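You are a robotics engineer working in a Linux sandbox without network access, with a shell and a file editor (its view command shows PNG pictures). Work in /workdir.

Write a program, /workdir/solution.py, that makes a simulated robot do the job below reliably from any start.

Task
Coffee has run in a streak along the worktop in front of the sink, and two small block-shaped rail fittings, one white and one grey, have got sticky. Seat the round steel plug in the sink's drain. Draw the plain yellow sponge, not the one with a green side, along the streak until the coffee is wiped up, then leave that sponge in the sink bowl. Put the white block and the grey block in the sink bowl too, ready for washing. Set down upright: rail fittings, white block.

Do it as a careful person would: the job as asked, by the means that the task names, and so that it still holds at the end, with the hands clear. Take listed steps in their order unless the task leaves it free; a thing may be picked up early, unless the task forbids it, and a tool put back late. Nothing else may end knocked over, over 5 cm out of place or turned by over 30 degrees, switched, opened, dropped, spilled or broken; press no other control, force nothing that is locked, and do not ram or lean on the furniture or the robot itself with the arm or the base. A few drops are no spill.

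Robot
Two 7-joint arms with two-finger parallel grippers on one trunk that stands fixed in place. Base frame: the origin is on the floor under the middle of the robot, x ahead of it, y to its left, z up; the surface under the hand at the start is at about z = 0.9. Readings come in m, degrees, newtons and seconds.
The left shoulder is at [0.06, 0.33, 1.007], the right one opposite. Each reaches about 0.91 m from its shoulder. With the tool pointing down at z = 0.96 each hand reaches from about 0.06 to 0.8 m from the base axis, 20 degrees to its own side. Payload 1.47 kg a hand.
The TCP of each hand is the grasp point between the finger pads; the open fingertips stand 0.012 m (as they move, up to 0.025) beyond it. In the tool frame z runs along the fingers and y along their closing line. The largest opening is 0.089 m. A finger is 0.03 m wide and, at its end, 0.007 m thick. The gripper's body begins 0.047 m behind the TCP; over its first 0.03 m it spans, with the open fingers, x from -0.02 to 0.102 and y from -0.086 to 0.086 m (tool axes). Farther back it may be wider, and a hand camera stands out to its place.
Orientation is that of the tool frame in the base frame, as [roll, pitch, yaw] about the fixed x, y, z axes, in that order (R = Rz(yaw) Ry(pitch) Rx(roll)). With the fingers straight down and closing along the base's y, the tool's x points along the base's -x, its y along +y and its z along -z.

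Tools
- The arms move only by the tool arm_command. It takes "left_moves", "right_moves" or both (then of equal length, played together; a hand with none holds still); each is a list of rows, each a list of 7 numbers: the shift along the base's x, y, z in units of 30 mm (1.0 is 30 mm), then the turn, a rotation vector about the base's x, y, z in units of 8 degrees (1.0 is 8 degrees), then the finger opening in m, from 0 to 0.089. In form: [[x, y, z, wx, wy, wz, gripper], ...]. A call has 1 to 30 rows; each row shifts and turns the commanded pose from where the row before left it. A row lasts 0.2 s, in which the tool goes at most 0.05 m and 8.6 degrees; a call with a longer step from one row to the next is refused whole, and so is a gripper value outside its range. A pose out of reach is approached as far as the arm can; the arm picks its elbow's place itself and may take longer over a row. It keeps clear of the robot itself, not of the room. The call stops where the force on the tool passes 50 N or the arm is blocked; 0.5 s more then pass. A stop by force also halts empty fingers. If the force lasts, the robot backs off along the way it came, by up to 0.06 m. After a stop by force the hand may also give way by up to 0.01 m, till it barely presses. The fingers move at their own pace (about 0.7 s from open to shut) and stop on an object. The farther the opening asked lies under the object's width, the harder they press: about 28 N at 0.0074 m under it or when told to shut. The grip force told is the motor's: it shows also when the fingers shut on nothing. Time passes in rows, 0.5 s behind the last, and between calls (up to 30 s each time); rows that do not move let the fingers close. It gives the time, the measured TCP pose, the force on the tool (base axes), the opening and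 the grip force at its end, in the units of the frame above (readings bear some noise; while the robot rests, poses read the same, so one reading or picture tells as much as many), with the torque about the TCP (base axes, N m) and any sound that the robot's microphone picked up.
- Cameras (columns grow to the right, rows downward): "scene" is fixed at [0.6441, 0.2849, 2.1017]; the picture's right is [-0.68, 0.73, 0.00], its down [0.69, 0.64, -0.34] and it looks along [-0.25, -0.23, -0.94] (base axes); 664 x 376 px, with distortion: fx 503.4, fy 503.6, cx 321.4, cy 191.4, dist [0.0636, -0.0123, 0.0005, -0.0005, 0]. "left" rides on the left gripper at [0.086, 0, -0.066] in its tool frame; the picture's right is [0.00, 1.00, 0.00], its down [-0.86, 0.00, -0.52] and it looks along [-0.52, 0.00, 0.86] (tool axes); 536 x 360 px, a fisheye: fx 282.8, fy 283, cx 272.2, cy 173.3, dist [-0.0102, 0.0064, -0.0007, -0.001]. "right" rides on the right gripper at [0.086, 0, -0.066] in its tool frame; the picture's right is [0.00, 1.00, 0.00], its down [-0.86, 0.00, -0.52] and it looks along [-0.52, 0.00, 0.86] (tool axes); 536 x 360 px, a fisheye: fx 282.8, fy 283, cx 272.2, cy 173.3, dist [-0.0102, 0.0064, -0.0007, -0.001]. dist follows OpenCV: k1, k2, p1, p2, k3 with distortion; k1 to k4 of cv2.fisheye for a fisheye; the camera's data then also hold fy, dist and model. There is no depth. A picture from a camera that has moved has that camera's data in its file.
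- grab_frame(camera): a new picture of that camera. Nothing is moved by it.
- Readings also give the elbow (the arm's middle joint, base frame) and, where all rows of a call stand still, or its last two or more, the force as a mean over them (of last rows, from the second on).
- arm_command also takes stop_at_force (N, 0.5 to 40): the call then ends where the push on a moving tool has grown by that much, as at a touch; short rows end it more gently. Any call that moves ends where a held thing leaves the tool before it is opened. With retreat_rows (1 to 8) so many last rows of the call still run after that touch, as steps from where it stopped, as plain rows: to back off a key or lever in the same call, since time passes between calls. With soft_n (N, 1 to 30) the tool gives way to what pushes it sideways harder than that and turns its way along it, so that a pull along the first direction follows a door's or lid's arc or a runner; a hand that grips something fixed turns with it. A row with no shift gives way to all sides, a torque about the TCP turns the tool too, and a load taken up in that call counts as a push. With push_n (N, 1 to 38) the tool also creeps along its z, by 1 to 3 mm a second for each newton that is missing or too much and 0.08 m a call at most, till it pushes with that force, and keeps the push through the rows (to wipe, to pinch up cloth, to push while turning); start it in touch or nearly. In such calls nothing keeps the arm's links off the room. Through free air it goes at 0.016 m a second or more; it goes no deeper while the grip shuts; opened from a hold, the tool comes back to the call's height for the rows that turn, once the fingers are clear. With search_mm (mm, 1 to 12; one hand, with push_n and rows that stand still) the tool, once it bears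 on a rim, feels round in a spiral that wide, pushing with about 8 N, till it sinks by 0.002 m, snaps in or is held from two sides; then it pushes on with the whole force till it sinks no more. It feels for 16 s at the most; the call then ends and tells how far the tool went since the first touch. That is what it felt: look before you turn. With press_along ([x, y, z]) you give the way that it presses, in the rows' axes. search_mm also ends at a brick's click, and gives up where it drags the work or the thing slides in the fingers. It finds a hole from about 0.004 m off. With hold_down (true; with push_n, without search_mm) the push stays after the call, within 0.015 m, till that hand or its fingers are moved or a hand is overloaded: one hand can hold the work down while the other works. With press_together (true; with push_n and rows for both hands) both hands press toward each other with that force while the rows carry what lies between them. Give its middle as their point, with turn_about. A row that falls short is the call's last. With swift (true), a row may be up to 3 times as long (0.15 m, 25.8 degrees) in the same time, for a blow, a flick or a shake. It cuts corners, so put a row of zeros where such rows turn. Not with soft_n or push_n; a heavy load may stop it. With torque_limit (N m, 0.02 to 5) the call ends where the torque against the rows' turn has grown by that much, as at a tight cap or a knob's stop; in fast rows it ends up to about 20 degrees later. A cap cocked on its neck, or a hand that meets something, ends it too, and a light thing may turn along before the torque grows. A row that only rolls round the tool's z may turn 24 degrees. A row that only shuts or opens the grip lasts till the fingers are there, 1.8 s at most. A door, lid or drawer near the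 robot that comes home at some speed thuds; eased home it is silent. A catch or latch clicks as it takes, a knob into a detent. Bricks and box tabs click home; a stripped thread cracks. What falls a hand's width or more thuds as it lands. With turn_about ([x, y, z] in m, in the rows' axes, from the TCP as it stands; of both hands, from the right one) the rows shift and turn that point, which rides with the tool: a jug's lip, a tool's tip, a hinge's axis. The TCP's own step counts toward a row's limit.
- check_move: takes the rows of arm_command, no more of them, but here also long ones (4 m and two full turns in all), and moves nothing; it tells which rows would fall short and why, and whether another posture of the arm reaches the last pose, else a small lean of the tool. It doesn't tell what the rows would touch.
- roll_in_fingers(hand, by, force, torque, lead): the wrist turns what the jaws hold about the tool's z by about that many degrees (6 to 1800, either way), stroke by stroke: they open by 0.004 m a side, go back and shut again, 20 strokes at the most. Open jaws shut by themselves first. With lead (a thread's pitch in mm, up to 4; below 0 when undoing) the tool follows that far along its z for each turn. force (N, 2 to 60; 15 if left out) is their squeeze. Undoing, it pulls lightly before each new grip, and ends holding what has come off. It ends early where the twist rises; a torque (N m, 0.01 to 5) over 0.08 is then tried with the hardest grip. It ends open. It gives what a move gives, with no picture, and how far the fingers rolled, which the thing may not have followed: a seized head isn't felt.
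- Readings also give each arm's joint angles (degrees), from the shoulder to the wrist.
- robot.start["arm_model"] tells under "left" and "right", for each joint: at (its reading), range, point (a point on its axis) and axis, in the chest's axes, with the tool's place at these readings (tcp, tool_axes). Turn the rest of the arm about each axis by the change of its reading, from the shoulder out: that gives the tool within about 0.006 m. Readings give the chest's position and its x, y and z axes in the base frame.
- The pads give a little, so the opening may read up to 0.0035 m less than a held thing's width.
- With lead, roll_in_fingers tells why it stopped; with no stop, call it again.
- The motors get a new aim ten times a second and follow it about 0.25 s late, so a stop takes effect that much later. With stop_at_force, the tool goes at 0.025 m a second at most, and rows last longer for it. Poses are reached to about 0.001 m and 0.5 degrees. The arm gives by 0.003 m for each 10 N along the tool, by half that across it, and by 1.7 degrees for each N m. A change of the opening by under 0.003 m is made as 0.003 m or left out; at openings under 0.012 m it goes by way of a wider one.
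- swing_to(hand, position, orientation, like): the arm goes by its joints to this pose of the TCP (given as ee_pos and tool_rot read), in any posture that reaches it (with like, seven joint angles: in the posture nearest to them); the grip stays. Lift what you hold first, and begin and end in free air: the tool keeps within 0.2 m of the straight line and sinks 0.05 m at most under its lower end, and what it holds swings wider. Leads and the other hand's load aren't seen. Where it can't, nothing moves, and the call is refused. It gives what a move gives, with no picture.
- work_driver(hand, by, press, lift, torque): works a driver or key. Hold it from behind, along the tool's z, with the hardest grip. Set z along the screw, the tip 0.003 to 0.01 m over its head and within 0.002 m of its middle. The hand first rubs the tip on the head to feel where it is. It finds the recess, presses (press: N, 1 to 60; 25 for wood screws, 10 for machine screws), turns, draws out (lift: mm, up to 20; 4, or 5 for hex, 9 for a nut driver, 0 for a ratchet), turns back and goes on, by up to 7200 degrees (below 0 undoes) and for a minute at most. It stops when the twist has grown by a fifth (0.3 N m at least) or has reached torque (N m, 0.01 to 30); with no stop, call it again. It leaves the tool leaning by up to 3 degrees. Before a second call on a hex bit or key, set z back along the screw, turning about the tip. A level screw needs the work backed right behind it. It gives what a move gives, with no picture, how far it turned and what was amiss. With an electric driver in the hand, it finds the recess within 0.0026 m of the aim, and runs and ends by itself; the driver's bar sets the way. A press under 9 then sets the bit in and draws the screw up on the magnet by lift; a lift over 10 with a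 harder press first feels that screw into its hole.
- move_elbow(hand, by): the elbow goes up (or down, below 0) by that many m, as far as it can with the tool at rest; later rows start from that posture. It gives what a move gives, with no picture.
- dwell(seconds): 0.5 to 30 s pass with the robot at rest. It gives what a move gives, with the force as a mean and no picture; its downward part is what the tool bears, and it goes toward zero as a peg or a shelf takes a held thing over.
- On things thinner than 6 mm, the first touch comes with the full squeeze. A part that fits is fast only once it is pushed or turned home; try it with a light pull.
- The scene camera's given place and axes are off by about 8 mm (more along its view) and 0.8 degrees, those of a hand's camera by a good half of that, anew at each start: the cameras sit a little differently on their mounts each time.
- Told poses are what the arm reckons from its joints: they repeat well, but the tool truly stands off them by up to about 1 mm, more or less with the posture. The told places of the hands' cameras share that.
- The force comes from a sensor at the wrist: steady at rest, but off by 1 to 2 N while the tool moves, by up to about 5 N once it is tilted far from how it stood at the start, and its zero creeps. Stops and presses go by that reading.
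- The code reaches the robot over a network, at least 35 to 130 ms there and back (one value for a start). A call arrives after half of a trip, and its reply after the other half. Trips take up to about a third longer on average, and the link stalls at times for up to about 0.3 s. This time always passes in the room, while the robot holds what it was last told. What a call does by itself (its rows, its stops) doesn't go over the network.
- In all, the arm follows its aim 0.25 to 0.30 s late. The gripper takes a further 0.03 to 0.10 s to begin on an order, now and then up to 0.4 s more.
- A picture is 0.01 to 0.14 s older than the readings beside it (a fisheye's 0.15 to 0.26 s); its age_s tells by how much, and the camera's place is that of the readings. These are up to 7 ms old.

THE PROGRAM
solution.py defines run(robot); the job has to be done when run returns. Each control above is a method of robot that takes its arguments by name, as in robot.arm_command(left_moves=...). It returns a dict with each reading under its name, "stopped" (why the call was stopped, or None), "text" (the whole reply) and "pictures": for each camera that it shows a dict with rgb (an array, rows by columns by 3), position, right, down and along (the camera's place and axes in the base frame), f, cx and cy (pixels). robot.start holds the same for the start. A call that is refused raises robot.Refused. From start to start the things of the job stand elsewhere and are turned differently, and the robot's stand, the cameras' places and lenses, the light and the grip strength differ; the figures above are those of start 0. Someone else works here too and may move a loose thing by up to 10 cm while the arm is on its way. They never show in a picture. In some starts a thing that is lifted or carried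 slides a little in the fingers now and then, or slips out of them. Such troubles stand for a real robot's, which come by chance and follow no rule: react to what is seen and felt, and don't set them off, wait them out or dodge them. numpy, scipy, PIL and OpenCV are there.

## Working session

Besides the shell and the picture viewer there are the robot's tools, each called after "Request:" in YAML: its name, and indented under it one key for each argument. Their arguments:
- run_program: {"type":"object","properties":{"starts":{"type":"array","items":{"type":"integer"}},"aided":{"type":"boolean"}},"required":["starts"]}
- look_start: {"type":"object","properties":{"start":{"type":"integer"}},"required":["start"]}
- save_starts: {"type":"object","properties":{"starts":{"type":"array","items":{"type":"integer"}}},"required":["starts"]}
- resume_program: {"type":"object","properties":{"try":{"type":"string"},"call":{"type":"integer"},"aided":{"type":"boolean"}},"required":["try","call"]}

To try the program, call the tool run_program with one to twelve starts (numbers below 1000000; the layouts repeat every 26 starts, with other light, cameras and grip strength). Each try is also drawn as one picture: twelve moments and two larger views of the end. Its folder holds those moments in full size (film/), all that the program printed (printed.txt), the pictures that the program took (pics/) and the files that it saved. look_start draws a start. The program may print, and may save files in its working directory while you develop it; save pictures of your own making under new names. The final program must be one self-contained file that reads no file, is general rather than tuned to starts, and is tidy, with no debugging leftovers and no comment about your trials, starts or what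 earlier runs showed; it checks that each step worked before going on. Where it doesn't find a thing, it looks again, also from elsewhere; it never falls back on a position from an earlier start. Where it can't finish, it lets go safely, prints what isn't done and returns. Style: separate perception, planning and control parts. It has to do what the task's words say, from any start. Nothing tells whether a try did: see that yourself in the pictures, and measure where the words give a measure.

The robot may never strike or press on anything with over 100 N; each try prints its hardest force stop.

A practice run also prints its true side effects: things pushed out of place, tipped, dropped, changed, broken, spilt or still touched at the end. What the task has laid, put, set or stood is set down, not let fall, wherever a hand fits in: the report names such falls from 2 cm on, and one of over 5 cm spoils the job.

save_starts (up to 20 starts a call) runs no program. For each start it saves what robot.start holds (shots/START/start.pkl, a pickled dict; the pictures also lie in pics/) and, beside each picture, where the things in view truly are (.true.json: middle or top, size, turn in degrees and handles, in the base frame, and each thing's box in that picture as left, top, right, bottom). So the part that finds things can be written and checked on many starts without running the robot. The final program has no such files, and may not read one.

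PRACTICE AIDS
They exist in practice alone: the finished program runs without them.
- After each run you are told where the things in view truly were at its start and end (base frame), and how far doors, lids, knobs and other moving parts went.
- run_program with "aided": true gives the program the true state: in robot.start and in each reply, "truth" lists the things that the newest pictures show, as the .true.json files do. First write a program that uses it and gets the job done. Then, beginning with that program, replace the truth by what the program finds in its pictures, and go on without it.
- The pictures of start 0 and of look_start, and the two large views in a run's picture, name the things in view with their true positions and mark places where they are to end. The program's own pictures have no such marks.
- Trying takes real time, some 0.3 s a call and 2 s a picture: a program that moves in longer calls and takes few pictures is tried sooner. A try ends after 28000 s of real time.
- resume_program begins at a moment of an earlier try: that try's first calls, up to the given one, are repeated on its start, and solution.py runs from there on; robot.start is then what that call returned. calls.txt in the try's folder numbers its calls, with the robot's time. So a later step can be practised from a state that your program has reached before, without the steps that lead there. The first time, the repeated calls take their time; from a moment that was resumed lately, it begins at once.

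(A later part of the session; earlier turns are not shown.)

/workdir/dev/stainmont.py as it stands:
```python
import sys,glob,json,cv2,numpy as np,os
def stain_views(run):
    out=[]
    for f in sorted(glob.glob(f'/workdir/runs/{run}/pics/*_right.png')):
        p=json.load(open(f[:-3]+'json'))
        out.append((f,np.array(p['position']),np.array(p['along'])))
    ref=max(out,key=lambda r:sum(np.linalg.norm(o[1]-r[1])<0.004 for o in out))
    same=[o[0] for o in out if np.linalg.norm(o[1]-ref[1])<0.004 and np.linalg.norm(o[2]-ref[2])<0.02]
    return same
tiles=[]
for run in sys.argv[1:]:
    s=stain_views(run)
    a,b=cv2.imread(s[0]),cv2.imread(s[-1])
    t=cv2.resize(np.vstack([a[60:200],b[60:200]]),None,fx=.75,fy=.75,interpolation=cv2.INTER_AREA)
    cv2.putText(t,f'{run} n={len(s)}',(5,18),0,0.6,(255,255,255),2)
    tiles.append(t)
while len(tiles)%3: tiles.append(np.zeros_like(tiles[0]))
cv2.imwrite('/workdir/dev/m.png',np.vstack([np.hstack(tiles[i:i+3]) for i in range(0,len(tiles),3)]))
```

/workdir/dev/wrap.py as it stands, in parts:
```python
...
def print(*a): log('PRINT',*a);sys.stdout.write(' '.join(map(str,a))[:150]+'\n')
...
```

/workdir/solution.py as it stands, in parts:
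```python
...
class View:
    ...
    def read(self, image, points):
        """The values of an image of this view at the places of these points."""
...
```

View /workdir/dev/m.png

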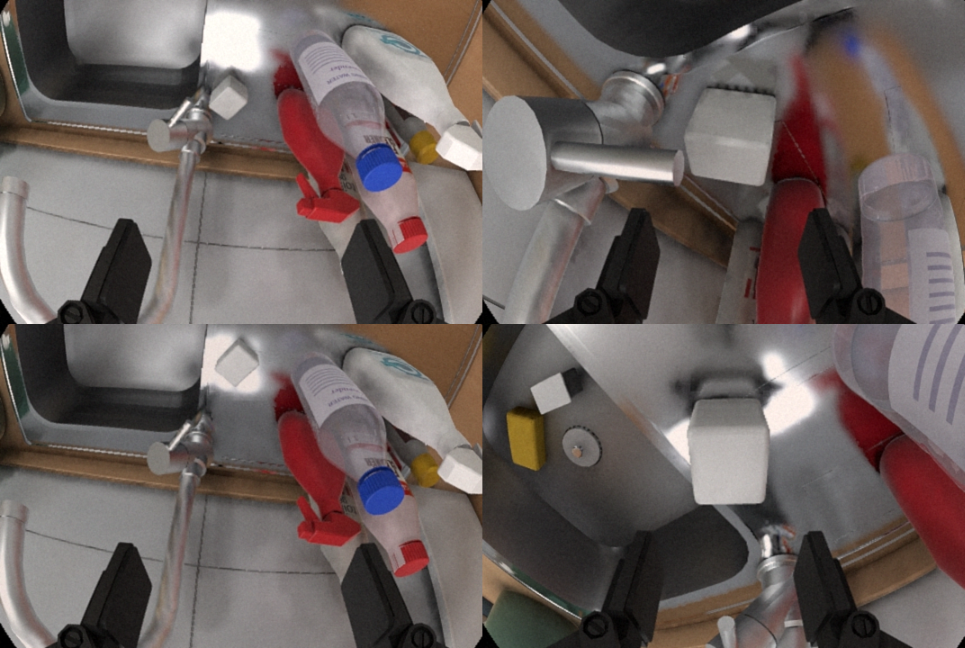

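Request:
run_program:
  starts: [298,299,300,301,302,303,304,305,306,307,310,311]

```text
start 298: the program ran to its end; ended at 348 s after 210 calls; force stops 0; side effects: none; picture: runs/030_start298/film.png
truly, at the start (base frame, m): sink plug middle [0.345, 0.178, 0.912], turned -90.0 degrees; sink drain top [0.485, -0.051, 0.754], turned -90.0 degrees; yellow sponge middle [0.44, -0.34, 0.916]; sink bowl top [0.485, -0.051, 0.754], turned -90.0 degrees; rail bracket middle [0.469, 0.192, 0.926], turned 3.0 degrees; rail end block middle [0.628, 0.186, 0.927], turned -7.0 degrees; lid middle [0.538, 0.294, 1.153], turned -76.0 degrees; ironing water bottle middle [0.538, 0.294, 1.031], turned -76.0 degrees; white edging strip middle [0.288, 0.267, 0.906], turned -75.0 degrees; white edging strip middle [0.335, 0.308, 0.906], turned -66.0 degrees; limescale spray trigger middle [0.495, 0.422, 1.129], turned to -0.0 degrees (shut 0.0, open 24.0); limescale spray middle [0.5, 0.386, 1.036], turned -82.0 degrees; degreaser spray trigger middle [0.631, 0.277, 1.099], turned to -0.0 degrees (shut 0.0, open 24.0); white edging strip middle [0.366, 0.371, 0.906], turned -66.0 degrees; nail brush middle [0.26, -0.34, 0.917], turned -75.0 degrees; degreaser spray middle [0.635, 0.308, 1.018], turned 82.0 degrees
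truly, at the end (base frame, m): sink plug middle [0.485, -0.049, 0.762], turned -94.0 degrees; sink drain top [0.485, -0.051, 0.754], turned -90.0 degrees; yellow sponge middle [0.406, -0.11, 0.77]; sink bowl top [0.485, -0.051, 0.754], turned -90.0 degrees; rail bracket middle [0.406, 0.009, 0.776], turned 63.0 degrees; rail end block middle [0.586, -0.049, 0.777], turned -88.0 degrees; lid middle [0.538, 0.294, 1.153], turned -76.0 degrees; sponge middle [0.3, -0.55, 0.916]; nail brush middle [0.26, -0.34, 0.917], turned -75.0 degrees; limescale spray middle [0.5, 0.386, 1.036], turned -82.0 degrees; white edging strip middle [0.366, 0.371, 0.906], turned -66.0 degrees; white edging strip middle [0.335, 0.308, 0.906], turned -66.0 degrees; ironing water bottle middle [0.538, 0.294, 1.031], turned -76.0 degrees; white edging strip middle [0.288, 0.267, 0.906], turned -75.0 degrees; crank washer crank middle [0.64, -0.451, 1.057], turned to 0.0 degrees (shut 0.0, open 360.0); tap aerator middle [0.31, -0.7, 0.908], turned -90.0 degrees
truly, parts that move: limescale spray trigger turns from 0 (shut) to 24 (open) degrees: -0 at the start, -0 to -0 on the way, -0 at the end; degreaser spray trigger turns from 0 (shut) to 24 (open) degrees: -0 at the start, -0 to -0 on the way, -0 at the end; sink tap lever turns from 0 (shut) to 60 (open) degrees: -0 at the start, -0 to -0 on the way, -0 at the end; crank washer crank turns from 0 (shut) to 360 (open) degrees: 0 at the start, 0 to 0 on the way, 0 at the end; ultrasonic bath time button slides from 0 (shut) to 3 (open) mm: -0 at the start, -0 to -0 on the way, -0 at the end; white sink drawer slides from 0 (shut) to 330 (open) mm: 0 at the start, 0 to 0 on the way, 0 at the end

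start 299: the program ran to its end; ended at 349 s after 210 calls; force stops 0; side effects: none; picture: runs/030_start299/film.png
truly, at the start (base frame, m): sink plug middle [0.306, 0.159, 0.912], turned -13.0 degrees; sink drain top [0.485, -0.051, 0.754], turned -90.0 degrees; yellow sponge middle [0.44, -0.34, 0.916]; sink bowl top [0.485, -0.051, 0.754], turned -90.0 degrees; rail bracket middle [0.46, 0.205, 0.926], turned -90.0 degrees; rail end block middle [0.586, 0.201, 0.927], turned -69.0 degrees; lid middle [0.538, 0.294, 1.153], turned -76.0 degrees; white edging strip middle [0.288, 0.267, 0.906], turned -75.0 degrees; ironing water bottle middle [0.538, 0.294, 1.031], turned -76.0 degrees; white edging strip middle [0.335, 0.308, 0.906], turned -66.0 degrees; limescale spray trigger middle [0.495, 0.422, 1.129], turned to -0.0 degrees (shut 0.0, open 24.0); limescale spray middle [0.5, 0.386, 1.036], turned -82.0 degrees; white edging strip middle [0.365, 0.371, 0.906], turned -67.0 degrees; degreaser spray trigger middle [0.631, 0.277, 1.099], turned to -0.0 degrees (shut 0.0, open 24.0); degreaser spray middle [0.635, 0.308, 1.018], turned 82.0 degrees; nail brush middle [0.26, -0.34, 0.917], turned -75.0 degrees
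truly, at the end (base frame, m): sink plug middle [0.485, -0.052, 0.762], turned -13.0 degrees; sink drain top [0.485, -0.051, 0.754], turned -90.0 degrees; yellow sponge middle [0.404, -0.111, 0.77]; sink bowl top [0.485, -0.051, 0.754], turned -90.0 degrees; rail bracket middle [0.406, 0.008, 0.776], turned 46.0 degrees; rail end block middle [0.565, 0.028, 0.777], turned -9.0 degrees; lid middle [0.538, 0.294, 1.153], turned -76.0 degrees; sponge middle [0.3, -0.55, 0.916]; nail brush middle [0.26, -0.34, 0.917], turned -75.0 degrees; limescale spray middle [0.5, 0.386, 1.036], turned -82.0 degrees; white edging strip middle [0.365, 0.371, 0.906], turned -67.0 degrees; white edging strip middle [0.335, 0.308, 0.906], turned -66.0 degrees; ironing water bottle middle [0.538, 0.294, 1.031], turned -76.0 degrees; white edging strip middle [0.288, 0.267, 0.906], turned -75.0 degrees; crank washer crank middle [0.64, -0.451, 1.057], turned to 0.0 degrees (shut 0.0, open 360.0); tap aerator middle [0.31, -0.7, 0.908], turned -90.0 degrees
truly, parts that move: limescale spray trigger turns from 0 (shut) to 24 (open) degrees: -0 at the start, -0 to -0 on the way, -0 at the end; degreaser spray trigger turns from 0 (shut) to 24 (open) degrees: -0 at the start, -0 to -0 on the way, -0 at the end; sink tap lever turns from 0 (shut) to 60 (open) degrees: -0 at the start, -0 to -0 on the way, -0 at the end; crank washer crank turns from 0 (shut) to 360 (open) degrees: 0 at the start, 0 to 0 on the way, 0 at the end; ultrasonic bath time button slides from 0 (shut) to 3 (open) mm: -0 at the start, -0 to -0 on the way, -0 at the end; white sink drawer slides from 0 (shut) to 330 (open) mm: 0 at the start, 0 to 0 on the way, 0 at the end

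start 300: the program ran to its end; ended at 338 s after 208 calls; force stops 0; side effects: none; picture: runs/030_start300/film.png
truly, at the start (base frame, m): sink plug middle [0.363, 0.219, 0.912], turned 45.0 degrees; sink drain top [0.485, -0.001, 0.754], turned -90.0 degrees; yellow sponge middle [0.44, -0.29, 0.916]; sink bowl top [0.485, -0.001, 0.754], turned -90.0 degrees; rail bracket middle [0.46, 0.255, 0.926], turned -90.0 degrees; rail end block middle [0.531, 0.229, 0.927], turned -109.0 degrees; lid middle [0.538, 0.344, 1.153], turned -76.0 degrees; nail brush middle [0.26, -0.29, 0.917], turned -75.0 degrees; ironing water bottle middle [0.538, 0.344, 1.031], turned -76.0 degrees; white edging strip middle [0.288, 0.318, 0.906], turned -75.0 degrees; limescale spray trigger middle [0.495, 0.472, 1.129], turned to -0.0 degrees (shut 0.0, open 24.0); degreaser spray trigger middle [0.631, 0.327, 1.099], turned to -0.0 degrees (shut 0.0, open 24.0); white edging strip middle [0.335, 0.359, 0.906], turned -66.0 degrees; limescale spray middle [0.5, 0.436, 1.036], turned -82.0 degrees; white edging strip middle [0.365, 0.422, 0.906], turned -67.0 degrees; sink tap lever middle [0.668, 0.151, 0.992], turned to -0.0 degrees (shut 0.0, open 60.0)
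truly, at the end (base frame, m): sink plug middle [0.485, -0.001, 0.762], turned 46.0 degrees; sink drain top [0.485, -0.001, 0.754], turned -90.0 degrees; yellow sponge middle [0.403, -0.061, 0.77]; sink bowl top [0.485, -0.001, 0.754], turned -90.0 degrees; rail bracket middle [0.546, 0.079, 0.776], turned -16.0 degrees; rail end block middle [0.406, 0.058, 0.777], turned -39.0 degrees; lid middle [0.538, 0.344, 1.153], turned -76.0 degrees; sponge middle [0.3, -0.5, 0.916]; nail brush middle [0.26, -0.29, 0.917], turned -75.0 degrees; limescale spray middle [0.5, 0.436, 1.036], turned -82.0 degrees; white edging strip middle [0.335, 0.359, 0.906], turned -66.0 degrees; white edging strip middle [0.365, 0.422, 0.906], turned -67.0 degrees; ironing water bottle middle [0.538, 0.344, 1.031], turned -76.0 degrees; white edging strip middle [0.288, 0.318, 0.906], turned -75.0 degrees; tap aerator middle [0.31, -0.65, 0.908], turned -90.0 degrees; ultrasonic bath time button middle [0.402, -0.7, 0.946], slid to -0.0 (shut 0.0, open 0.003)
truly, parts that move: limescale spray trigger turns from 0 (shut) to 24 (open) degrees: -0 at the start, -0 to -0 on the way, -0 at the end; degreaser spray trigger turns from 0 (shut) to 24 (open) degrees: -0 at the start, -0 to -0 on the way, -0 at the end; sink tap lever turns from 0 (shut) to 60 (open) degrees: -0 at the start, -0 to -0 on the way, -0 at the end; crank washer crank turns from 0 (shut) to 360 (open) degrees: 0 at the start, 0 to 0 on the way, 0 at the end; ultrasonic bath time button slides from 0 (shut) to 3 (open) mm: -0 at the start, -0 to -0 on the way, -0 at the end; white sink drawer slides from 0 (shut) to 330 (open) mm: 0 at the start, 0 to 0 on the way, 0 at the end; ultrasonic bath lid turns from 0 (shut)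 to 105 (open) degrees: -0 at the start, -0 to -0 on the way, -0 at the end

start 301: the program ran to its end; ended at 386 s after 215 calls; force stops 0; side effects: none; picture: runs/030_start301/film.png
truly, at the start (base frame, m): sink plug middle [0.345, 0.228, 0.912], turned -90.0 degrees; sink drain top [0.485, -0.001, 0.754], turned -90.0 degrees; yellow sponge middle [0.44, -0.29, 0.916]; sink bowl top [0.485, -0.001, 0.754], turned -90.0 degrees; rail bracket middle [0.447, 0.23, 0.926], turned -64.0 degrees; rail end block middle [0.676, 0.258, 0.927], turned -119.0 degrees; lid middle [0.538, 0.344, 1.153], turned -76.0 degrees; nail brush middle [0.26, -0.29, 0.917], turned -75.0 degrees; ironing water bottle middle [0.538, 0.344, 1.031], turned -76.0 degrees; limescale spray trigger middle [0.495, 0.472, 1.129], turned to -0.0 degrees (shut 0.0, open 24.0); degreaser spray trigger middle [0.631, 0.327, 1.099], turned to -0.0 degrees (shut 0.0, open 24.0); white edging strip middle [0.288, 0.317, 0.906], turned -75.0 degrees; white edging strip middle [0.335, 0.358, 0.906], turned -66.0 degrees; limescale spray middle [0.5, 0.436, 1.036], turned -82.0 degrees; crank washer crank middle [0.64, -0.401, 1.057], turned to 0.0 degrees (shut 0.0, open 360.0); white edging strip middle [0.366, 0.421, 0.906], turned -66.0 degrees
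truly, at the end (base frame, m): sink plug middle [0.486, -0.003, 0.762], turned -90.0 degrees; sink drain top [0.485, -0.001, 0.754], turned -90.0 degrees; yellow sponge middle [0.403, -0.062, 0.77]; sink bowl top [0.485, -0.001, 0.754], turned -90.0 degrees; rail bracket middle [0.404, 0.058, 0.776], turned 42.0 degrees; rail end block middle [0.565, 0.055, 0.777], turned 135.0 degrees; lid middle [0.538, 0.344, 1.153], turned -76.0 degrees; sponge middle [0.3, -0.5, 0.916]; nail brush middle [0.26, -0.29, 0.917], turned -75.0 degrees; limescale spray middle [0.5, 0.436, 1.036], turned -82.0 degrees; white edging strip middle [0.335, 0.358, 0.906], turned -66.0 degrees; white edging strip middle [0.366, 0.421, 0.906], turned -66.0 degrees; ironing water bottle middle [0.538, 0.344, 1.031], turned -76.0 degrees; white edging strip middle [0.288, 0.317, 0.906], turned -75.0 degrees; tap aerator middle [0.31, -0.65, 0.908], turned -90.0 degrees; ultrasonic bath time button middle [0.402, -0.7, 0.946], slid to -0.0 (shut 0.0, open 0.003)
truly, parts that move: limescale spray trigger turns from 0 (shut) to 24 (open) degrees: -0 at the start, -0 to -0 on the way, -0 at the end; degreaser spray trigger turns from 0 (shut) to 24 (open) degrees: -0 at the start, -0 to -0 on the way, -0 at the end; crank washer crank turns from 0 (shut) to 360 (open) degrees: 0 at the start, 0 to 0 on the way, 0 at the end; sink tap lever turns from 0 (shut) to 60 (open) degrees: -0 at the start, -0 to -0 on the way, -0 at the end; white sink drawer slides from 0 (shut) to 330 (open) mm: 0 at the start, 0 to 0 on the way, 0 at the end; ultrasonic bath time button slides from 0 (shut) to 3 (open) mm: -0 at the start, -0 to -0 on the way, -0 at the end; ultrasonic bath lid turns from 0 (shut)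 to 105 (open) degrees: -0 at the start, -0 to -0 on the way, -0 at the end

start 302: the program ran to its end; ended at 366 s after 214 calls; force stops 0; side effects: none; picture: runs/030_start302/film.png
truly, at the start (base frame, m): sink plug middle [0.303, 0.162, 0.912], turned -14.0 degrees; sink drain top [0.485, -0.051, 0.754], turned -90.0 degrees; yellow sponge middle [0.44, -0.34, 0.916]; sink bowl top [0.485, -0.051, 0.754], turned -90.0 degrees; rail bracket middle [0.424, 0.412, 0.926], turned 71.0 degrees; rail end block middle [0.577, 0.183, 0.927], turned -61.0 degrees; lid middle [0.538, 0.294, 1.153], turned -76.0 degrees; limescale spray trigger middle [0.495, 0.422, 1.129], turned to -0.0 degrees (shut 0.0, open 24.0); ironing water bottle middle [0.538, 0.294, 1.031], turned -76.0 degrees; white edging strip middle [0.288, 0.268, 0.906], turned -75.0 degrees; degreaser spray trigger middle [0.631, 0.277, 1.099], turned to -0.0 degrees (shut 0.0, open 24.0); limescale spray middle [0.5, 0.386, 1.036], turned -82.0 degrees; white edging strip middle [0.335, 0.309, 0.906], turned -66.0 degrees; white edging strip middle [0.366, 0.371, 0.906], turned -66.0 degrees; nail brush middle [0.26, -0.34, 0.917], turned -75.0 degrees; degreaser spray middle [0.635, 0.308, 1.018], turned 82.0 degrees
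truly, at the end (base frame, m): sink plug middle [0.484, -0.051, 0.762], turned -14.0 degrees; sink drain top [0.485, -0.051, 0.754], turned -90.0 degrees; yellow sponge middle [0.563, -0.113, 0.77]; sink bowl top [0.485, -0.051, 0.754], turned -90.0 degrees; rail bracket middle [0.427, -0.131, 0.776], turned -20.0 degrees; rail end block middle [0.386, -0.032, 0.777], turned 118.0 degrees; limescale spray trigger middle [0.495, 0.422, 1.129], turned to -0.0 degrees (shut 0.0, open 24.0); lid middle [0.538, 0.294, 1.153], turned -76.0 degrees; sponge middle [0.3, -0.55, 0.916]; nail brush middle [0.26, -0.34, 0.917], turned -75.0 degrees; limescale spray middle [0.5, 0.386, 1.036], turned -82.0 degrees; white edging strip middle [0.366, 0.371, 0.906], turned -66.0 degrees; white edging strip middle [0.335, 0.309, 0.906], turned -66.0 degrees; ironing water bottle middle [0.538, 0.294, 1.031], turned -76.0 degrees; white edging strip middle [0.288, 0.268, 0.906], turned -75.0 degrees; crank washer crank middle [0.64, -0.451, 1.057], turned to 0.0 degrees (shut 0.0, open 360.0)
truly, parts that move: limescale spray trigger turns from 0 (shut) to 24 (open) degrees: -0 at the start, -0 to -0 on the way, -0 at the end; degreaser spray trigger turns from 0 (shut) to 24 (open) degrees: -0 at the start, -0 to -0 on the way, -0 at the end; sink tap lever turns from 0 (shut) to 60 (open) degrees: -0 at the start, -0 to -0 on the way, -0 at the end; white sink drawer slides from 0 (shut) to 330 (open) mm: 0 at the start, 0 to 0 on the way, 0 at the end; crank washer crank turns from 0 (shut) to 360 (open) degrees: 0 at the start, 0 to 0 on the way, 0 at the end; ultrasonic bath time button slides from 0 (shut) to 3 (open) mm: -0 at the start, -0 to -0 on the way, -0 at the end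; ultrasonic bath lid turns from 0 (shut) to 105 (open) degrees: -0 at the start, -0 to -0 on the way, -0 at the end

start 303: the program ran to its end; ended at 354 s after 210 calls; force stops 0; side effects: none; picture: runs/030_start303/film.png
truly, at the start (base frame, m): sink plug middle [0.315, 0.158, 0.912], turned 13.0 degrees; sink drain top [0.485, -0.051, 0.754], turned -90.0 degrees; yellow sponge middle [0.44, -0.34, 0.916]; sink bowl top [0.485, -0.051, 0.754], turned -90.0 degrees; rail bracket middle [0.468, 0.186, 0.926], turned -58.0 degrees; rail end block middle [0.589, 0.212, 0.927], turned 13.0 degrees; lid middle [0.538, 0.294, 1.153], turned -76.0 degrees; limescale spray trigger middle [0.495, 0.422, 1.129], turned to -0.0 degrees (shut 0.0, open 24.0); ironing water bottle middle [0.538, 0.294, 1.031], turned -76.0 degrees; degreaser spray trigger middle [0.631, 0.277, 1.099], turned to -0.0 degrees (shut 0.0, open 24.0); nail brush middle [0.26, -0.34, 0.917], turned -75.0 degrees; white edging strip middle [0.288, 0.267, 0.906], turned -75.0 degrees; limescale spray middle [0.5, 0.386, 1.036], turned -82.0 degrees; white edging strip middle [0.335, 0.308, 0.906], turned -66.0 degrees; white edging strip middle [0.366, 0.371, 0.906], turned -66.0 degrees; sink tap lever middle [0.668, 0.101, 0.992], turned to -0.0 degrees (shut 0.0, open 60.0)
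truly, at the end (base frame, m): sink plug middle [0.484, -0.05, 0.762], turned 12.0 degrees; sink drain top [0.485, -0.051, 0.754], turned -90.0 degrees; yellow sponge middle [0.566, -0.113, 0.77]; sink bowl top [0.485, -0.051, 0.754], turned -90.0 degrees; rail bracket middle [0.404, 0.01, 0.776], turned 48.0 degrees; rail end block middle [0.546, 0.028, 0.777], turned -28.0 degrees; lid middle [0.538, 0.294, 1.153], turned -76.0 degrees; sponge middle [0.3, -0.55, 0.916]; nail brush middle [0.26, -0.34, 0.917], turned -75.0 degrees; limescale spray middle [0.5, 0.386, 1.036], turned -82.0 degrees; white edging strip middle [0.366, 0.371, 0.906], turned -66.0 degrees; white edging strip middle [0.335, 0.308, 0.906], turned -66.0 degrees; ironing water bottle middle [0.538, 0.294, 1.031], turned -76.0 degrees; white edging strip middle [0.288, 0.267, 0.906], turned -75.0 degrees; crank washer crank middle [0.64, -0.451, 1.057], turned to 0.0 degrees (shut 0.0, open 360.0); tap aerator middle [0.31, -0.7, 0.908], turned -90.0 degrees
truly, parts that move: limescale spray trigger turns from 0 (shut) to 24 (open) degrees: -0 at the start, -0 to -0 on the way, -0 at the end; degreaser spray trigger turns from 0 (shut) to 24 (open) degrees: -0 at the start, -0 to -0 on the way, -0 at the end; sink tap lever turns from 0 (shut) to 60 (open) degrees: -0 at the start, -0 to -0 on the way, -0 at the end; crank washer crank turns from 0 (shut) to 360 (open) degrees: 0 at the start, 0 to 0 on the way, 0 at the end; ultrasonic bath time button slides from 0 (shut) to 3 (open) mm: -0 at the start, -0 to -0 on the way, -0 at the end; white sink drawer slides from 0 (shut) to 330 (open) mm: 0 at the start, 0 to 0 on the way, 0 at the end

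start 304: the program ran to its end; ended at 350 s after 210 calls; force stops 0; side effects: none; picture: runs/030_start304/film.png
truly, at the start (base frame, m): sink plug middle [0.36, 0.217, 0.912], turned 134.0 degrees; sink drain top [0.485, -0.001, 0.754], turned -90.0 degrees; yellow sponge middle [0.44, -0.29, 0.916]; sink bowl top [0.485, -0.001, 0.754], turned -90.0 degrees; rail bracket middle [0.46, 0.255, 0.926], turned -90.0 degrees; rail end block middle [0.562, 0.222, 0.927], turned 87.0 degrees; lid middle [0.538, 0.344, 1.153], turned -76.0 degrees; white edging strip middle [0.288, 0.318, 0.906], turned -75.0 degrees; ironing water bottle middle [0.538, 0.344, 1.031], turned -76.0 degrees; white edging strip middle [0.335, 0.359, 0.906], turned -66.0 degrees; limescale spray trigger middle [0.495, 0.472, 1.129], turned to -0.0 degrees (shut 0.0, open 24.0); limescale spray middle [0.5, 0.436, 1.036], turned -82.0 degrees; degreaser spray trigger middle [0.631, 0.327, 1.099], turned to -0.0 degrees (shut 0.0, open 24.0); white edging strip middle [0.365, 0.422, 0.906], turned -67.0 degrees; nail brush middle [0.26, -0.29, 0.917], turned -75.0 degrees; sink tap lever middle [0.668, 0.151, 0.992], turned to -0.0 degrees (shut 0.0, open 60.0)
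truly, at the end (base frame, m): sink plug middle [0.486, 0.0, 0.762], turned 134.0 degrees; sink drain top [0.485, -0.001, 0.754], turned -90.0 degrees; yellow sponge middle [0.407, -0.061, 0.77]; sink bowl top [0.485, -0.001, 0.754], turned -90.0 degrees; rail bracket middle [0.404, 0.059, 0.776], turned 45.0 degrees; rail end block middle [0.566, 0.06, 0.777], turned 102.0 degrees; lid middle [0.538, 0.344, 1.153], turned -76.0 degrees; sponge middle [0.3, -0.5, 0.916]; limescale spray middle [0.5, 0.436, 1.036], turned -82.0 degrees; nail brush middle [0.26, -0.29, 0.917], turned -75.0 degrees; white edging strip middle [0.335, 0.359, 0.906], turned -66.0 degrees; ironing water bottle middle [0.538, 0.344, 1.031], turned -76.0 degrees; white edging strip middle [0.365, 0.422, 0.906], turned -67.0 degrees; white edging strip middle [0.288, 0.318, 0.906], turned -75.0 degrees; tap aerator middle [0.31, -0.65, 0.908], turned -90.0 degrees; ultrasonic bath time button middle [0.402, -0.7, 0.946], slid to -0.0 (shut 0.0, open 0.003)
truly, parts that move: limescale spray trigger turns from 0 (shut) to 24 (open) degrees: -0 at the start, -0 to -0 on the way, -0 at the end; degreaser spray trigger turns from 0 (shut) to 24 (open) degrees: -0 at the start, -0 to -0 on the way, -0 at the end; sink tap lever turns from 0 (shut) to 60 (open) degrees: -0 at the start, -0 to -0 on the way, -0 at the end; crank washer crank turns from 0 (shut) to 360 (open) degrees: 0 at the start, 0 to 0 on the way, 0 at the end; ultrasonic bath time button slides from 0 (shut) to 3 (open) mm: -0 at the start, -0 to -0 on the way, -0 at the end; ultrasonic bath lid turns from 0 (shut) to 105 (open) degrees: -0 at the start, -0 to -0 on the way, -0 at the end; white sink drawer slides from 0 (shut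) to 330 (open) mm: 0 at the start, 0 to 0 on the way, 0 at the end

start 305: the program ran to its end; ended at 341 s after 210 calls; force stops 0; side effects: none; picture: runs/030_start305/film.png
truly, at the start (base frame, m): sink plug middle [0.382, 0.165, 0.912], turned 80.0 degrees; sink drain top [0.485, -0.051, 0.754], turned -90.0 degrees; yellow sponge middle [0.44, -0.34, 0.916]; sink bowl top [0.485, -0.051, 0.754], turned -90.0 degrees; rail bracket middle [0.46, 0.205, 0.926], turned -90.0 degrees; rail end block middle [0.603, 0.157, 0.927], turned -65.0 degrees; lid middle [0.538, 0.294, 1.153], turned -76.0 degrees; ironing water bottle middle [0.538, 0.294, 1.031], turned -76.0 degrees; white edging strip middle [0.288, 0.267, 0.906], turned -75.0 degrees; limescale spray trigger middle [0.495, 0.422, 1.129], turned to -0.0 degrees (shut 0.0, open 24.0); white edging strip middle [0.335, 0.309, 0.906], turned -66.0 degrees; degreaser spray trigger middle [0.631, 0.277, 1.099], turned to -0.0 degrees (shut 0.0, open 24.0); limescale spray middle [0.5, 0.386, 1.036], turned -82.0 degrees; nail brush middle [0.26, -0.34, 0.917], turned -75.0 degrees; white edging strip middle [0.365, 0.371, 0.906], turned -67.0 degrees; degreaser spray middle [0.635, 0.308, 1.018], turned 82.0 degrees
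truly, at the end (base frame, m): sink plug middle [0.486, -0.051, 0.762], turned 76.0 degrees; sink drain top [0.485, -0.051, 0.754], turned -90.0 degrees; yellow sponge middle [0.405, -0.113, 0.77]; sink bowl top [0.485, -0.051, 0.754], turned -90.0 degrees; rail bracket middle [0.424, 0.028, 0.776], turned 16.0 degrees; rail end block middle [0.586, -0.011, 0.777], turned -37.0 degrees; lid middle [0.538, 0.294, 1.153], turned -76.0 degrees; sponge middle [0.3, -0.55, 0.916]; nail brush middle [0.26, -0.34, 0.917], turned -75.0 degrees; limescale spray middle [0.5, 0.386, 1.036], turned -82.0 degrees; white edging strip middle [0.365, 0.371, 0.906], turned -67.0 degrees; white edging strip middle [0.335, 0.309, 0.906], turned -66.0 degrees; ironing water bottle middle [0.538, 0.294, 1.031], turned -76.0 degrees; white edging strip middle [0.288, 0.267, 0.906], turned -75.0 degrees; crank washer crank middle [0.64, -0.451, 1.057], turned to 0.0 degrees (shut 0.0, open 360.0); tap aerator middle [0.31, -0.7, 0.908], turned -90.0 degrees
truly, parts that move: limescale spray trigger turns from 0 (shut) to 24 (open) degrees: -0 at the start, -0 to -0 on the way, -0 at the end; degreaser spray trigger turns from 0 (shut) to 24 (open) degrees: -0 at the start, -0 to -0 on the way, -0 at the end; sink tap lever turns from 0 (shut) to 60 (open) degrees: -0 at the start, -0 to -0 on the way, -0 at the end; crank washer crank turns from 0 (shut) to 360 (open) degrees: 0 at the start, 0 to 0 on the way, 0 at the end; ultrasonic bath time button slides from 0 (shut) to 3 (open) mm: -0 at the start, -0 to -0 on the way, -0 at the end; white sink drawer slides from 0 (shut) to 330 (open) mm: 0 at the start, 0 to 0 on the way, 0 at the end

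start 306: the program ran to its end; ended at 333 s after 206 calls; force stops 0; side effects: none; picture: runs/030_start306/film.png
truly, at the start (base frame, m): sink plug middle [0.364, 0.113, 0.912], turned 95.0 degrees; sink drain top [0.485, -0.101, 0.754], turned -90.0 degrees; yellow sponge middle [0.44, -0.39, 0.916]; sink bowl top [0.485, -0.101, 0.754], turned -90.0 degrees; rail bracket middle [0.455, 0.203, 0.926], turned 42.0 degrees; rail end block middle [0.617, 0.158, 0.927], turned -57.0 degrees; lid middle [0.538, 0.244, 1.153], turned -76.0 degrees; ironing water bottle middle [0.538, 0.244, 1.031], turned -76.0 degrees; limescale spray trigger middle [0.495, 0.372, 1.129], turned to -0.0 degrees (shut 0.0, open 24.0); degreaser spray trigger middle [0.631, 0.227, 1.099], turned to -0.0 degrees (shut 0.0, open 24.0); white edging strip middle [0.288, 0.217, 0.906], turned -75.0 degrees; limescale spray middle [0.5, 0.336, 1.036], turned -82.0 degrees; white edging strip middle [0.335, 0.258, 0.906], turned -66.0 degrees; nail brush middle [0.26, -0.39, 0.917], turned -75.0 degrees; white edging strip middle [0.366, 0.321, 0.906], turned -66.0 degrees; degreaser spray middle [0.635, 0.258, 1.018], turned 82.0 degrees
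truly, at the end (base frame, m): sink plug middle [0.485, -0.101, 0.762], turned 95.0 degrees; sink drain top [0.485, -0.101, 0.754], turned -90.0 degrees; yellow sponge middle [0.405, -0.161, 0.77]; sink bowl top [0.485, -0.101, 0.754], turned -90.0 degrees; rail bracket middle [0.586, -0.101, 0.776], turned -4.0 degrees; rail end block middle [0.544, -0.025, 0.777], turned -16.0 degrees; nail brush middle [0.26, -0.39, 0.917], turned -75.0 degrees; lid middle [0.538, 0.244, 1.153], turned -76.0 degrees; sponge middle [0.3, -0.6, 0.916]; limescale spray middle [0.5, 0.336, 1.036], turned -82.0 degrees; white edging strip middle [0.366, 0.321, 0.906], turned -66.0 degrees; white edging strip middle [0.335, 0.258, 0.906], turned -66.0 degrees; ironing water bottle middle [0.538, 0.244, 1.031], turned -76.0 degrees; crank washer crank middle [0.64, -0.501, 1.057], turned to 0.0 degrees (shut 0.0, open 360.0); white edging strip middle [0.288, 0.217, 0.906], turned -75.0 degrees; scouring cream bottle middle [0.585, 0.417, 0.981], turned -90.0 degrees
truly, parts that move: limescale spray trigger turns from 0 (shut) to 24 (open) degrees: -0 at the start, -0 to -0 on the way, -0 at the end; degreaser spray trigger turns from 0 (shut) to 24 (open) degrees: -0 at the start, -0 to -0 on the way, -0 at the end; sink tap lever turns from 0 (shut) to 60 (open) degrees: -0 at the start, -0 to -0 on the way, -0 at the end; crank washer crank turns from 0 (shut) to 360 (open) degrees: 0 at the start, 0 to 0 on the way, 0 at the end; white sink drawer slides from 0 (shut) to 330 (open) mm: 0 at the start, 0 to 0 on the way, 0 at the end; ultrasonic bath time button slides from 0 (shut) to 3 (open) mm: -0 at the start, -0 to -0 on the way, -0 at the end

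start 307: the program ran to its end; ended at 388 s after 212 calls; force stops 0; side effects: none; picture: runs/030_start307/film.png
truly, at the start (base frame, m): sink plug middle [0.56, 0.13, 0.912], turned 152.0 degrees; sink drain top [0.485, -0.101, 0.754], turned -90.0 degrees; yellow sponge middle [0.44, -0.39, 0.916]; sink bowl top [0.485, -0.101, 0.754], turned -90.0 degrees; rail bracket middle [0.445, 0.225, 0.926], turned -116.0 degrees; rail end block middle [0.66, 0.165, 0.927], turned 113.0 degrees; lid middle [0.538, 0.244, 1.153], turned -76.0 degrees; limescale spray trigger middle [0.495, 0.372, 1.129], turned to -0.0 degrees (shut 0.0, open 24.0); ironing water bottle middle [0.538, 0.244, 1.031], turned -76.0 degrees; degreaser spray trigger middle [0.631, 0.227, 1.099], turned to -0.0 degrees (shut 0.0, open 24.0); limescale spray middle [0.5, 0.336, 1.036], turned -82.0 degrees; white edging strip middle [0.288, 0.217, 0.906], turned -75.0 degrees; white edging strip middle [0.335, 0.258, 0.906], turned -66.0 degrees; white edging strip middle [0.365, 0.321, 0.906], turned -67.0 degrees; degreaser spray middle [0.635, 0.258, 1.018], turned 82.0 degrees; nail brush middle [0.26, -0.39, 0.917], turned -75.0 degrees
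truly, at the end (base frame, m): sink plug middle [0.484, -0.1, 0.762], turned 121.0 degrees; sink drain top [0.485, -0.101, 0.754], turned -90.0 degrees; yellow sponge middle [0.404, -0.162, 0.77]; sink bowl top [0.485, -0.101, 0.754], turned -90.0 degrees; rail bracket middle [0.584, -0.102, 0.776], turned -177.0 degrees; rail end block middle [0.381, -0.041, 0.777], turned -94.0 degrees; nail brush middle [0.26, -0.39, 0.917], turned -75.0 degrees; lid middle [0.538, 0.244, 1.153], turned -76.0 degrees; sponge middle [0.3, -0.6, 0.916]; limescale spray middle [0.5, 0.336, 1.036], turned -82.0 degrees; white edging strip middle [0.365, 0.321, 0.906], turned -67.0 degrees; white edging strip middle [0.335, 0.258, 0.906], turned -66.0 degrees; ironing water bottle middle [0.538, 0.244, 1.031], turned -76.0 degrees; crank washer crank middle [0.64, -0.501, 1.057], turned to 0.0 degrees (shut 0.0, open 360.0); white edging strip middle [0.288, 0.217, 0.906], turned -75.0 degrees; scouring cream bottle middle [0.585, 0.417, 0.981], turned -90.0 degrees
truly, parts that move: limescale spray trigger turns from 0 (shut) to 24 (open) degrees: -0 at the start, -0 to -0 on the way, -0 at the end; degreaser spray trigger turns from 0 (shut) to 24 (open) degrees: -0 at the start, -0 to -0 on the way, -0 at the end; sink tap lever turns from 0 (shut) to 60 (open) degrees: -0 at the start, -0 to -0 on the way, -0 at the end; crank washer crank turns from 0 (shut) to 360 (open) degrees: 0 at the start, 0 to 0 on the way, 0 at the end; white sink drawer slides from 0 (shut) to 330 (open) mm: 0 at the start, 0 to 0 on the way, 0 at the end; ultrasonic bath time button slides from 0 (shut) to 3 (open) mm: -0 at the start, -0 to -0 on the way, -0 at the end

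start 310: the program ran to its end; ended at 338 s after 210 calls; force stops 0; side effects: none; picture: runs/030_start310/film.png
truly, at the start (base frame, m): sink plug middle [0.345, 0.178, 0.912], turned -90.0 degrees; sink drain top [0.485, -0.051, 0.754], turned -90.0 degrees; yellow sponge middle [0.44, -0.34, 0.916]; sink bowl top [0.485, -0.051, 0.754], turned -90.0 degrees; rail bracket middle [0.468, 0.202, 0.926], turned -86.0 degrees; rail end block middle [0.53, 0.207, 0.927], turned 70.0 degrees; lid middle [0.538, 0.294, 1.153], turned -76.0 degrees; ironing water bottle middle [0.538, 0.294, 1.031], turned -76.0 degrees; limescale spray trigger middle [0.495, 0.422, 1.129], turned to -0.0 degrees (shut 0.0, open 24.0); degreaser spray trigger middle [0.631, 0.277, 1.099], turned to -0.0 degrees (shut 0.0, open 24.0); white edging strip middle [0.288, 0.267, 0.906], turned -75.0 degrees; white edging strip middle [0.335, 0.308, 0.906], turned -66.0 degrees; limescale spray middle [0.5, 0.386, 1.036], turned -82.0 degrees; white edging strip middle [0.366, 0.371, 0.906], turned -66.0 degrees; sink tap lever middle [0.668, 0.101, 0.992], turned to -0.0 degrees (shut 0.0, open 60.0); nail brush middle [0.26, -0.34, 0.917], turned -75.0 degrees
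truly, at the end (base frame, m): sink plug middle [0.486, -0.051, 0.762], turned -90.0 degrees; sink drain top [0.485, -0.051, 0.754], turned -90.0 degrees; yellow sponge middle [0.406, -0.11, 0.77]; sink bowl top [0.485, -0.051, 0.754], turned -90.0 degrees; rail bracket middle [0.406, 0.008, 0.776], turned 50.0 degrees; rail end block middle [0.584, -0.052, 0.777], turned 8.0 degrees; lid middle [0.538, 0.294, 1.153], turned -76.0 degrees; sponge middle [0.3, -0.55, 0.916]; nail brush middle [0.26, -0.34, 0.917], turned -75.0 degrees; limescale spray middle [0.5, 0.386, 1.036], turned -82.0 degrees; white edging strip middle [0.366, 0.371, 0.906], turned -66.0 degrees; white edging strip middle [0.335, 0.308, 0.906], turned -66.0 degrees; ironing water bottle middle [0.538, 0.294, 1.031], turned -76.0 degrees; white edging strip middle [0.288, 0.267, 0.906], turned -75.0 degrees; crank washer crank middle [0.64, -0.451, 1.057], turned to 0.0 degrees (shut 0.0, open 360.0); tap aerator middle [0.31, -0.7, 0.908], turned -90.0 degrees
truly, parts that move: limescale spray trigger turns from 0 (shut) to 24 (open) degrees: -0 at the start, -0 to -0 on the way, -0 at the end; degreaser spray trigger turns from 0 (shut) to 24 (open) degrees: -0 at the start, -0 to -0 on the way, -0 at the end; sink tap lever turns from 0 (shut) to 60 (open) degrees: -0 at the start, -0 to -0 on the way, -0 at the end; crank washer crank turns from 0 (shut) to 360 (open) degrees: 0 at the start, 0 to 0 on the way, 0 at the end; ultrasonic bath time button slides from 0 (shut) to 3 (open) mm: -0 at the start, -0 to -0 on the way, -0 at the end; white sink drawer slides from 0 (shut) to 330 (open) mm: 0 at the start, 0 to 0 on the way, 0 at the end

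start 311: the program ran to its end; ended at 371 s after 214 calls; force stops 0; side effects: none; picture: runs/030_start311/film.png
truly, at the start (base frame, m): sink plug middle [0.345, 0.228, 0.912], turned -90.0 degrees; sink drain top [0.485, -0.001, 0.754], turned -90.0 degrees; yellow sponge middle [0.44, -0.29, 0.916]; sink bowl top [0.485, -0.001, 0.754], turned -90.0 degrees; rail bracket middle [0.439, 0.234, 0.926], turned 163.0 degrees; rail end block middle [0.737, 0.336, 0.927], turned 57.0 degrees; lid middle [0.538, 0.344, 1.153], turned -76.0 degrees; ironing water bottle middle [0.538, 0.344, 1.031], turned -76.0 degrees; degreaser spray trigger middle [0.631, 0.327, 1.099], turned to -0.0 degrees (shut 0.0, open 24.0); limescale spray trigger middle [0.495, 0.472, 1.129], turned to -0.0 degrees (shut 0.0, open 24.0); limescale spray middle [0.5, 0.436, 1.036], turned -82.0 degrees; white edging strip middle [0.288, 0.317, 0.906], turned -75.0 degrees; white edging strip middle [0.335, 0.358, 0.906], turned -66.0 degrees; white edging strip middle [0.366, 0.421, 0.906], turned -66.0 degrees; degreaser spray middle [0.635, 0.358, 1.018], turned 82.0 degrees; sink tap lever middle [0.668, 0.151, 0.992], turned to -0.0 degrees (shut 0.0, open 60.0)
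truly, at the end (base frame, m): sink plug middle [0.486, -0.001, 0.762], turned -90.0 degrees; sink drain top [0.485, -0.001, 0.754], turned -90.0 degrees; yellow sponge middle [0.405, -0.063, 0.77]; sink bowl top [0.485, -0.001, 0.754], turned -90.0 degrees; rail bracket middle [0.406, 0.058, 0.776], turned -121.0 degrees; rail end block middle [0.592, 0.002, 0.777], turned 7.0 degrees; lid middle [0.538, 0.344, 1.153], turned -76.0 degrees; sponge middle [0.3, -0.5, 0.916]; limescale spray middle [0.5, 0.436, 1.036], turned -82.0 degrees; nail brush middle [0.26, -0.29, 0.917], turned -75.0 degrees; white edging strip middle [0.335, 0.358, 0.906], turned -66.0 degrees; white edging strip middle [0.366, 0.421, 0.906], turned -66.0 degrees; ironing water bottle middle [0.538, 0.344, 1.031], turned -76.0 degrees; white edging strip middle [0.288, 0.317, 0.906], turned -75.0 degrees; tap aerator middle [0.31, -0.65, 0.908], turned -90.0 degrees; ultrasonic bath time button middle [0.402, -0.7, 0.946], slid to -0.0 (shut 0.0, open 0.003)
truly, parts that move: degreaser spray trigger turns from 0 (shut) to 24 (open) degrees: -0 at the start, -0 to -0 on the way, -0 at the end; limescale spray trigger turns from 0 (shut) to 24 (open) degrees: -0 at the start, -0 to -0 on the way, -0 at the end; sink tap lever turns from 0 (shut) to 60 (open) degrees: -0 at the start, -0 to -0 on the way, -0 at the end; crank washer crank turns from 0 (shut) to 360 (open) degrees: 0 at the start, 0 to 0 on the way, 0 at the end; ultrasonic bath time button slides from 0 (shut) to 3 (open) mm: -0 at the start, -0 to -0 on the way, -0 at the end; ultrasonic bath lid turns from 0 (shut) to 105 (open) degrees: -0 at the start, -0 to -0 on the way, -0 at the end; white sink drawer slides from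 0 (shut) to 330 (open) mm: 0 at the start, 0 to 0 on the way, 0 at the end
```

```bash
cd /workdir; python3 dev/stainmont.py $(cd runs; ls -d 030_*); cat runs/030_*/printed.txt | wc -c; python3 - <<'EOF'
import glob,re
for d in sorted(glob.glob('/workdir/runs/029_*')+glob.glob('/workdir/runs/030_*')):
    C=[(int(a),float(b),c) for a,b,c in re.findall(r'(\d+) ([\d.]+) s (\w+)',open(d+'/calls.txt').read())]
    lost=[C[i][0] for i in range(1,len(C)-1) if C[i][2]=='dwell' and C[i+1][2]!='grab_frame']
    print(d[-3:],'grip briefly not felt at calls',lost, end=' | ')
EOF
echo; md5sum solution.py runs/030_start311/solution.py runs/029_start286/solution.py; grep -n -i -E "open\(|pickle|truth|\.json|import os|trial|start [0-9]" solution.py; grep -n "print(" solution.py
```

```text
0
286 grip briefly not felt at calls [] | 287 grip briefly not felt at calls [] | 288 grip briefly not felt at calls [] | 289 grip briefly not felt at calls [] | 290 grip briefly not felt at calls [] | 291 grip briefly not felt at calls [] | 292 grip briefly not felt at calls [] | 293 grip briefly not felt at calls [] | 294 grip briefly not felt at calls [] | 295 grip briefly not felt at calls [58] | 296 grip briefly not felt at calls [] | 297 grip briefly not felt at calls [] | 298 grip briefly not felt at calls [] | 299 grip briefly not felt at calls [] | 300 grip briefly not felt at calls [] | 301 grip briefly not felt at calls [] | 302 grip briefly not felt at calls [] | 303 grip briefly not felt at calls [] | 304 grip briefly not felt at calls [] | 305 grip briefly not felt at calls [] | 306 grip briefly not felt at calls [] | 307 grip briefly not felt at calls [] | 310 grip briefly not felt at calls [] | 311 grip briefly not felt at calls [] | 
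7ce2a6f4dfbb34ec80eeb1cb4dfea39c  solution.py
7ce2a6f4dfbb34ec80eeb1cb4dfea39c  runs/030_start311/solution.py
7ce2a6f4dfbb34ec80eeb1cb4dfea39c  runs/029_start286/solution.py
1595:                print(f"Setback in {STEPS[step]}: {trouble}")
1613:                print(f"The {hand.name} hand is not clear: {trouble}")
1621:        print(f"Stopped: {trouble}")
1624:        print(f"Not done: {STEPS[step]}")
```

View /workdir/dev/m.png

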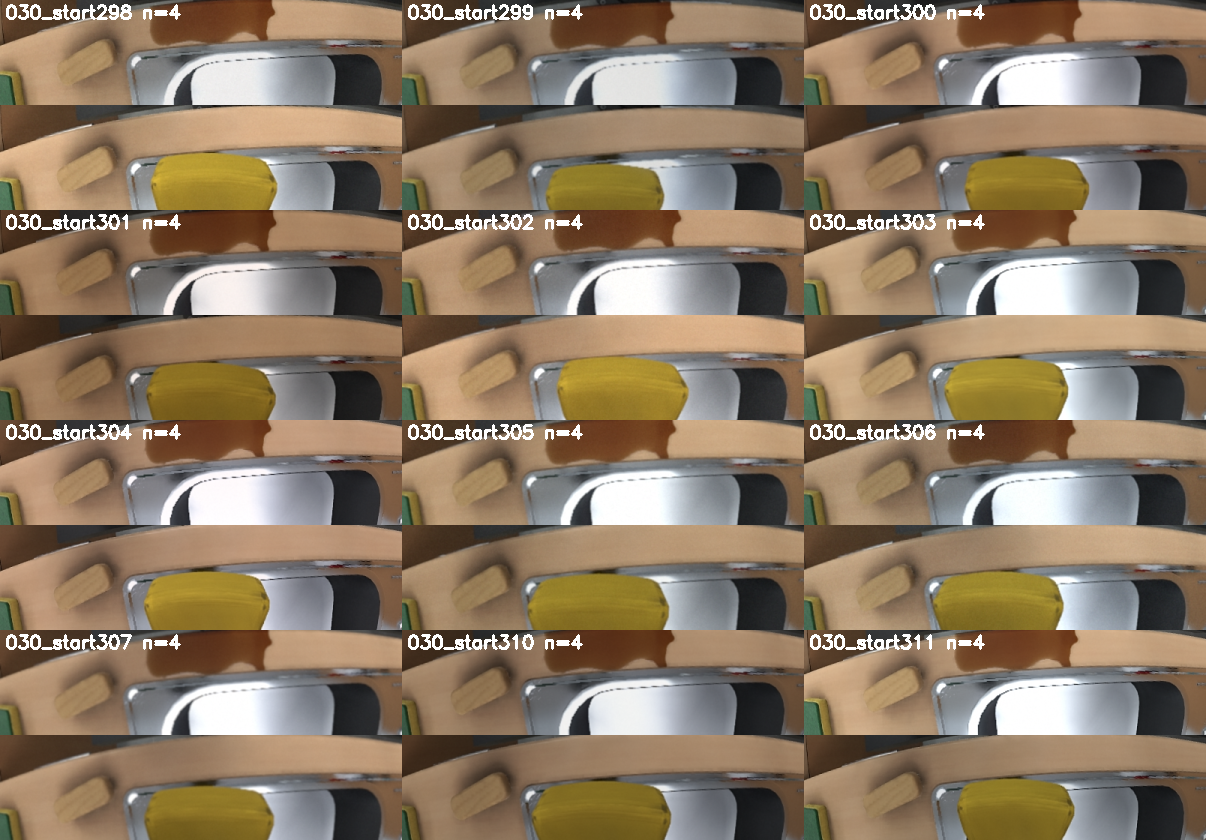

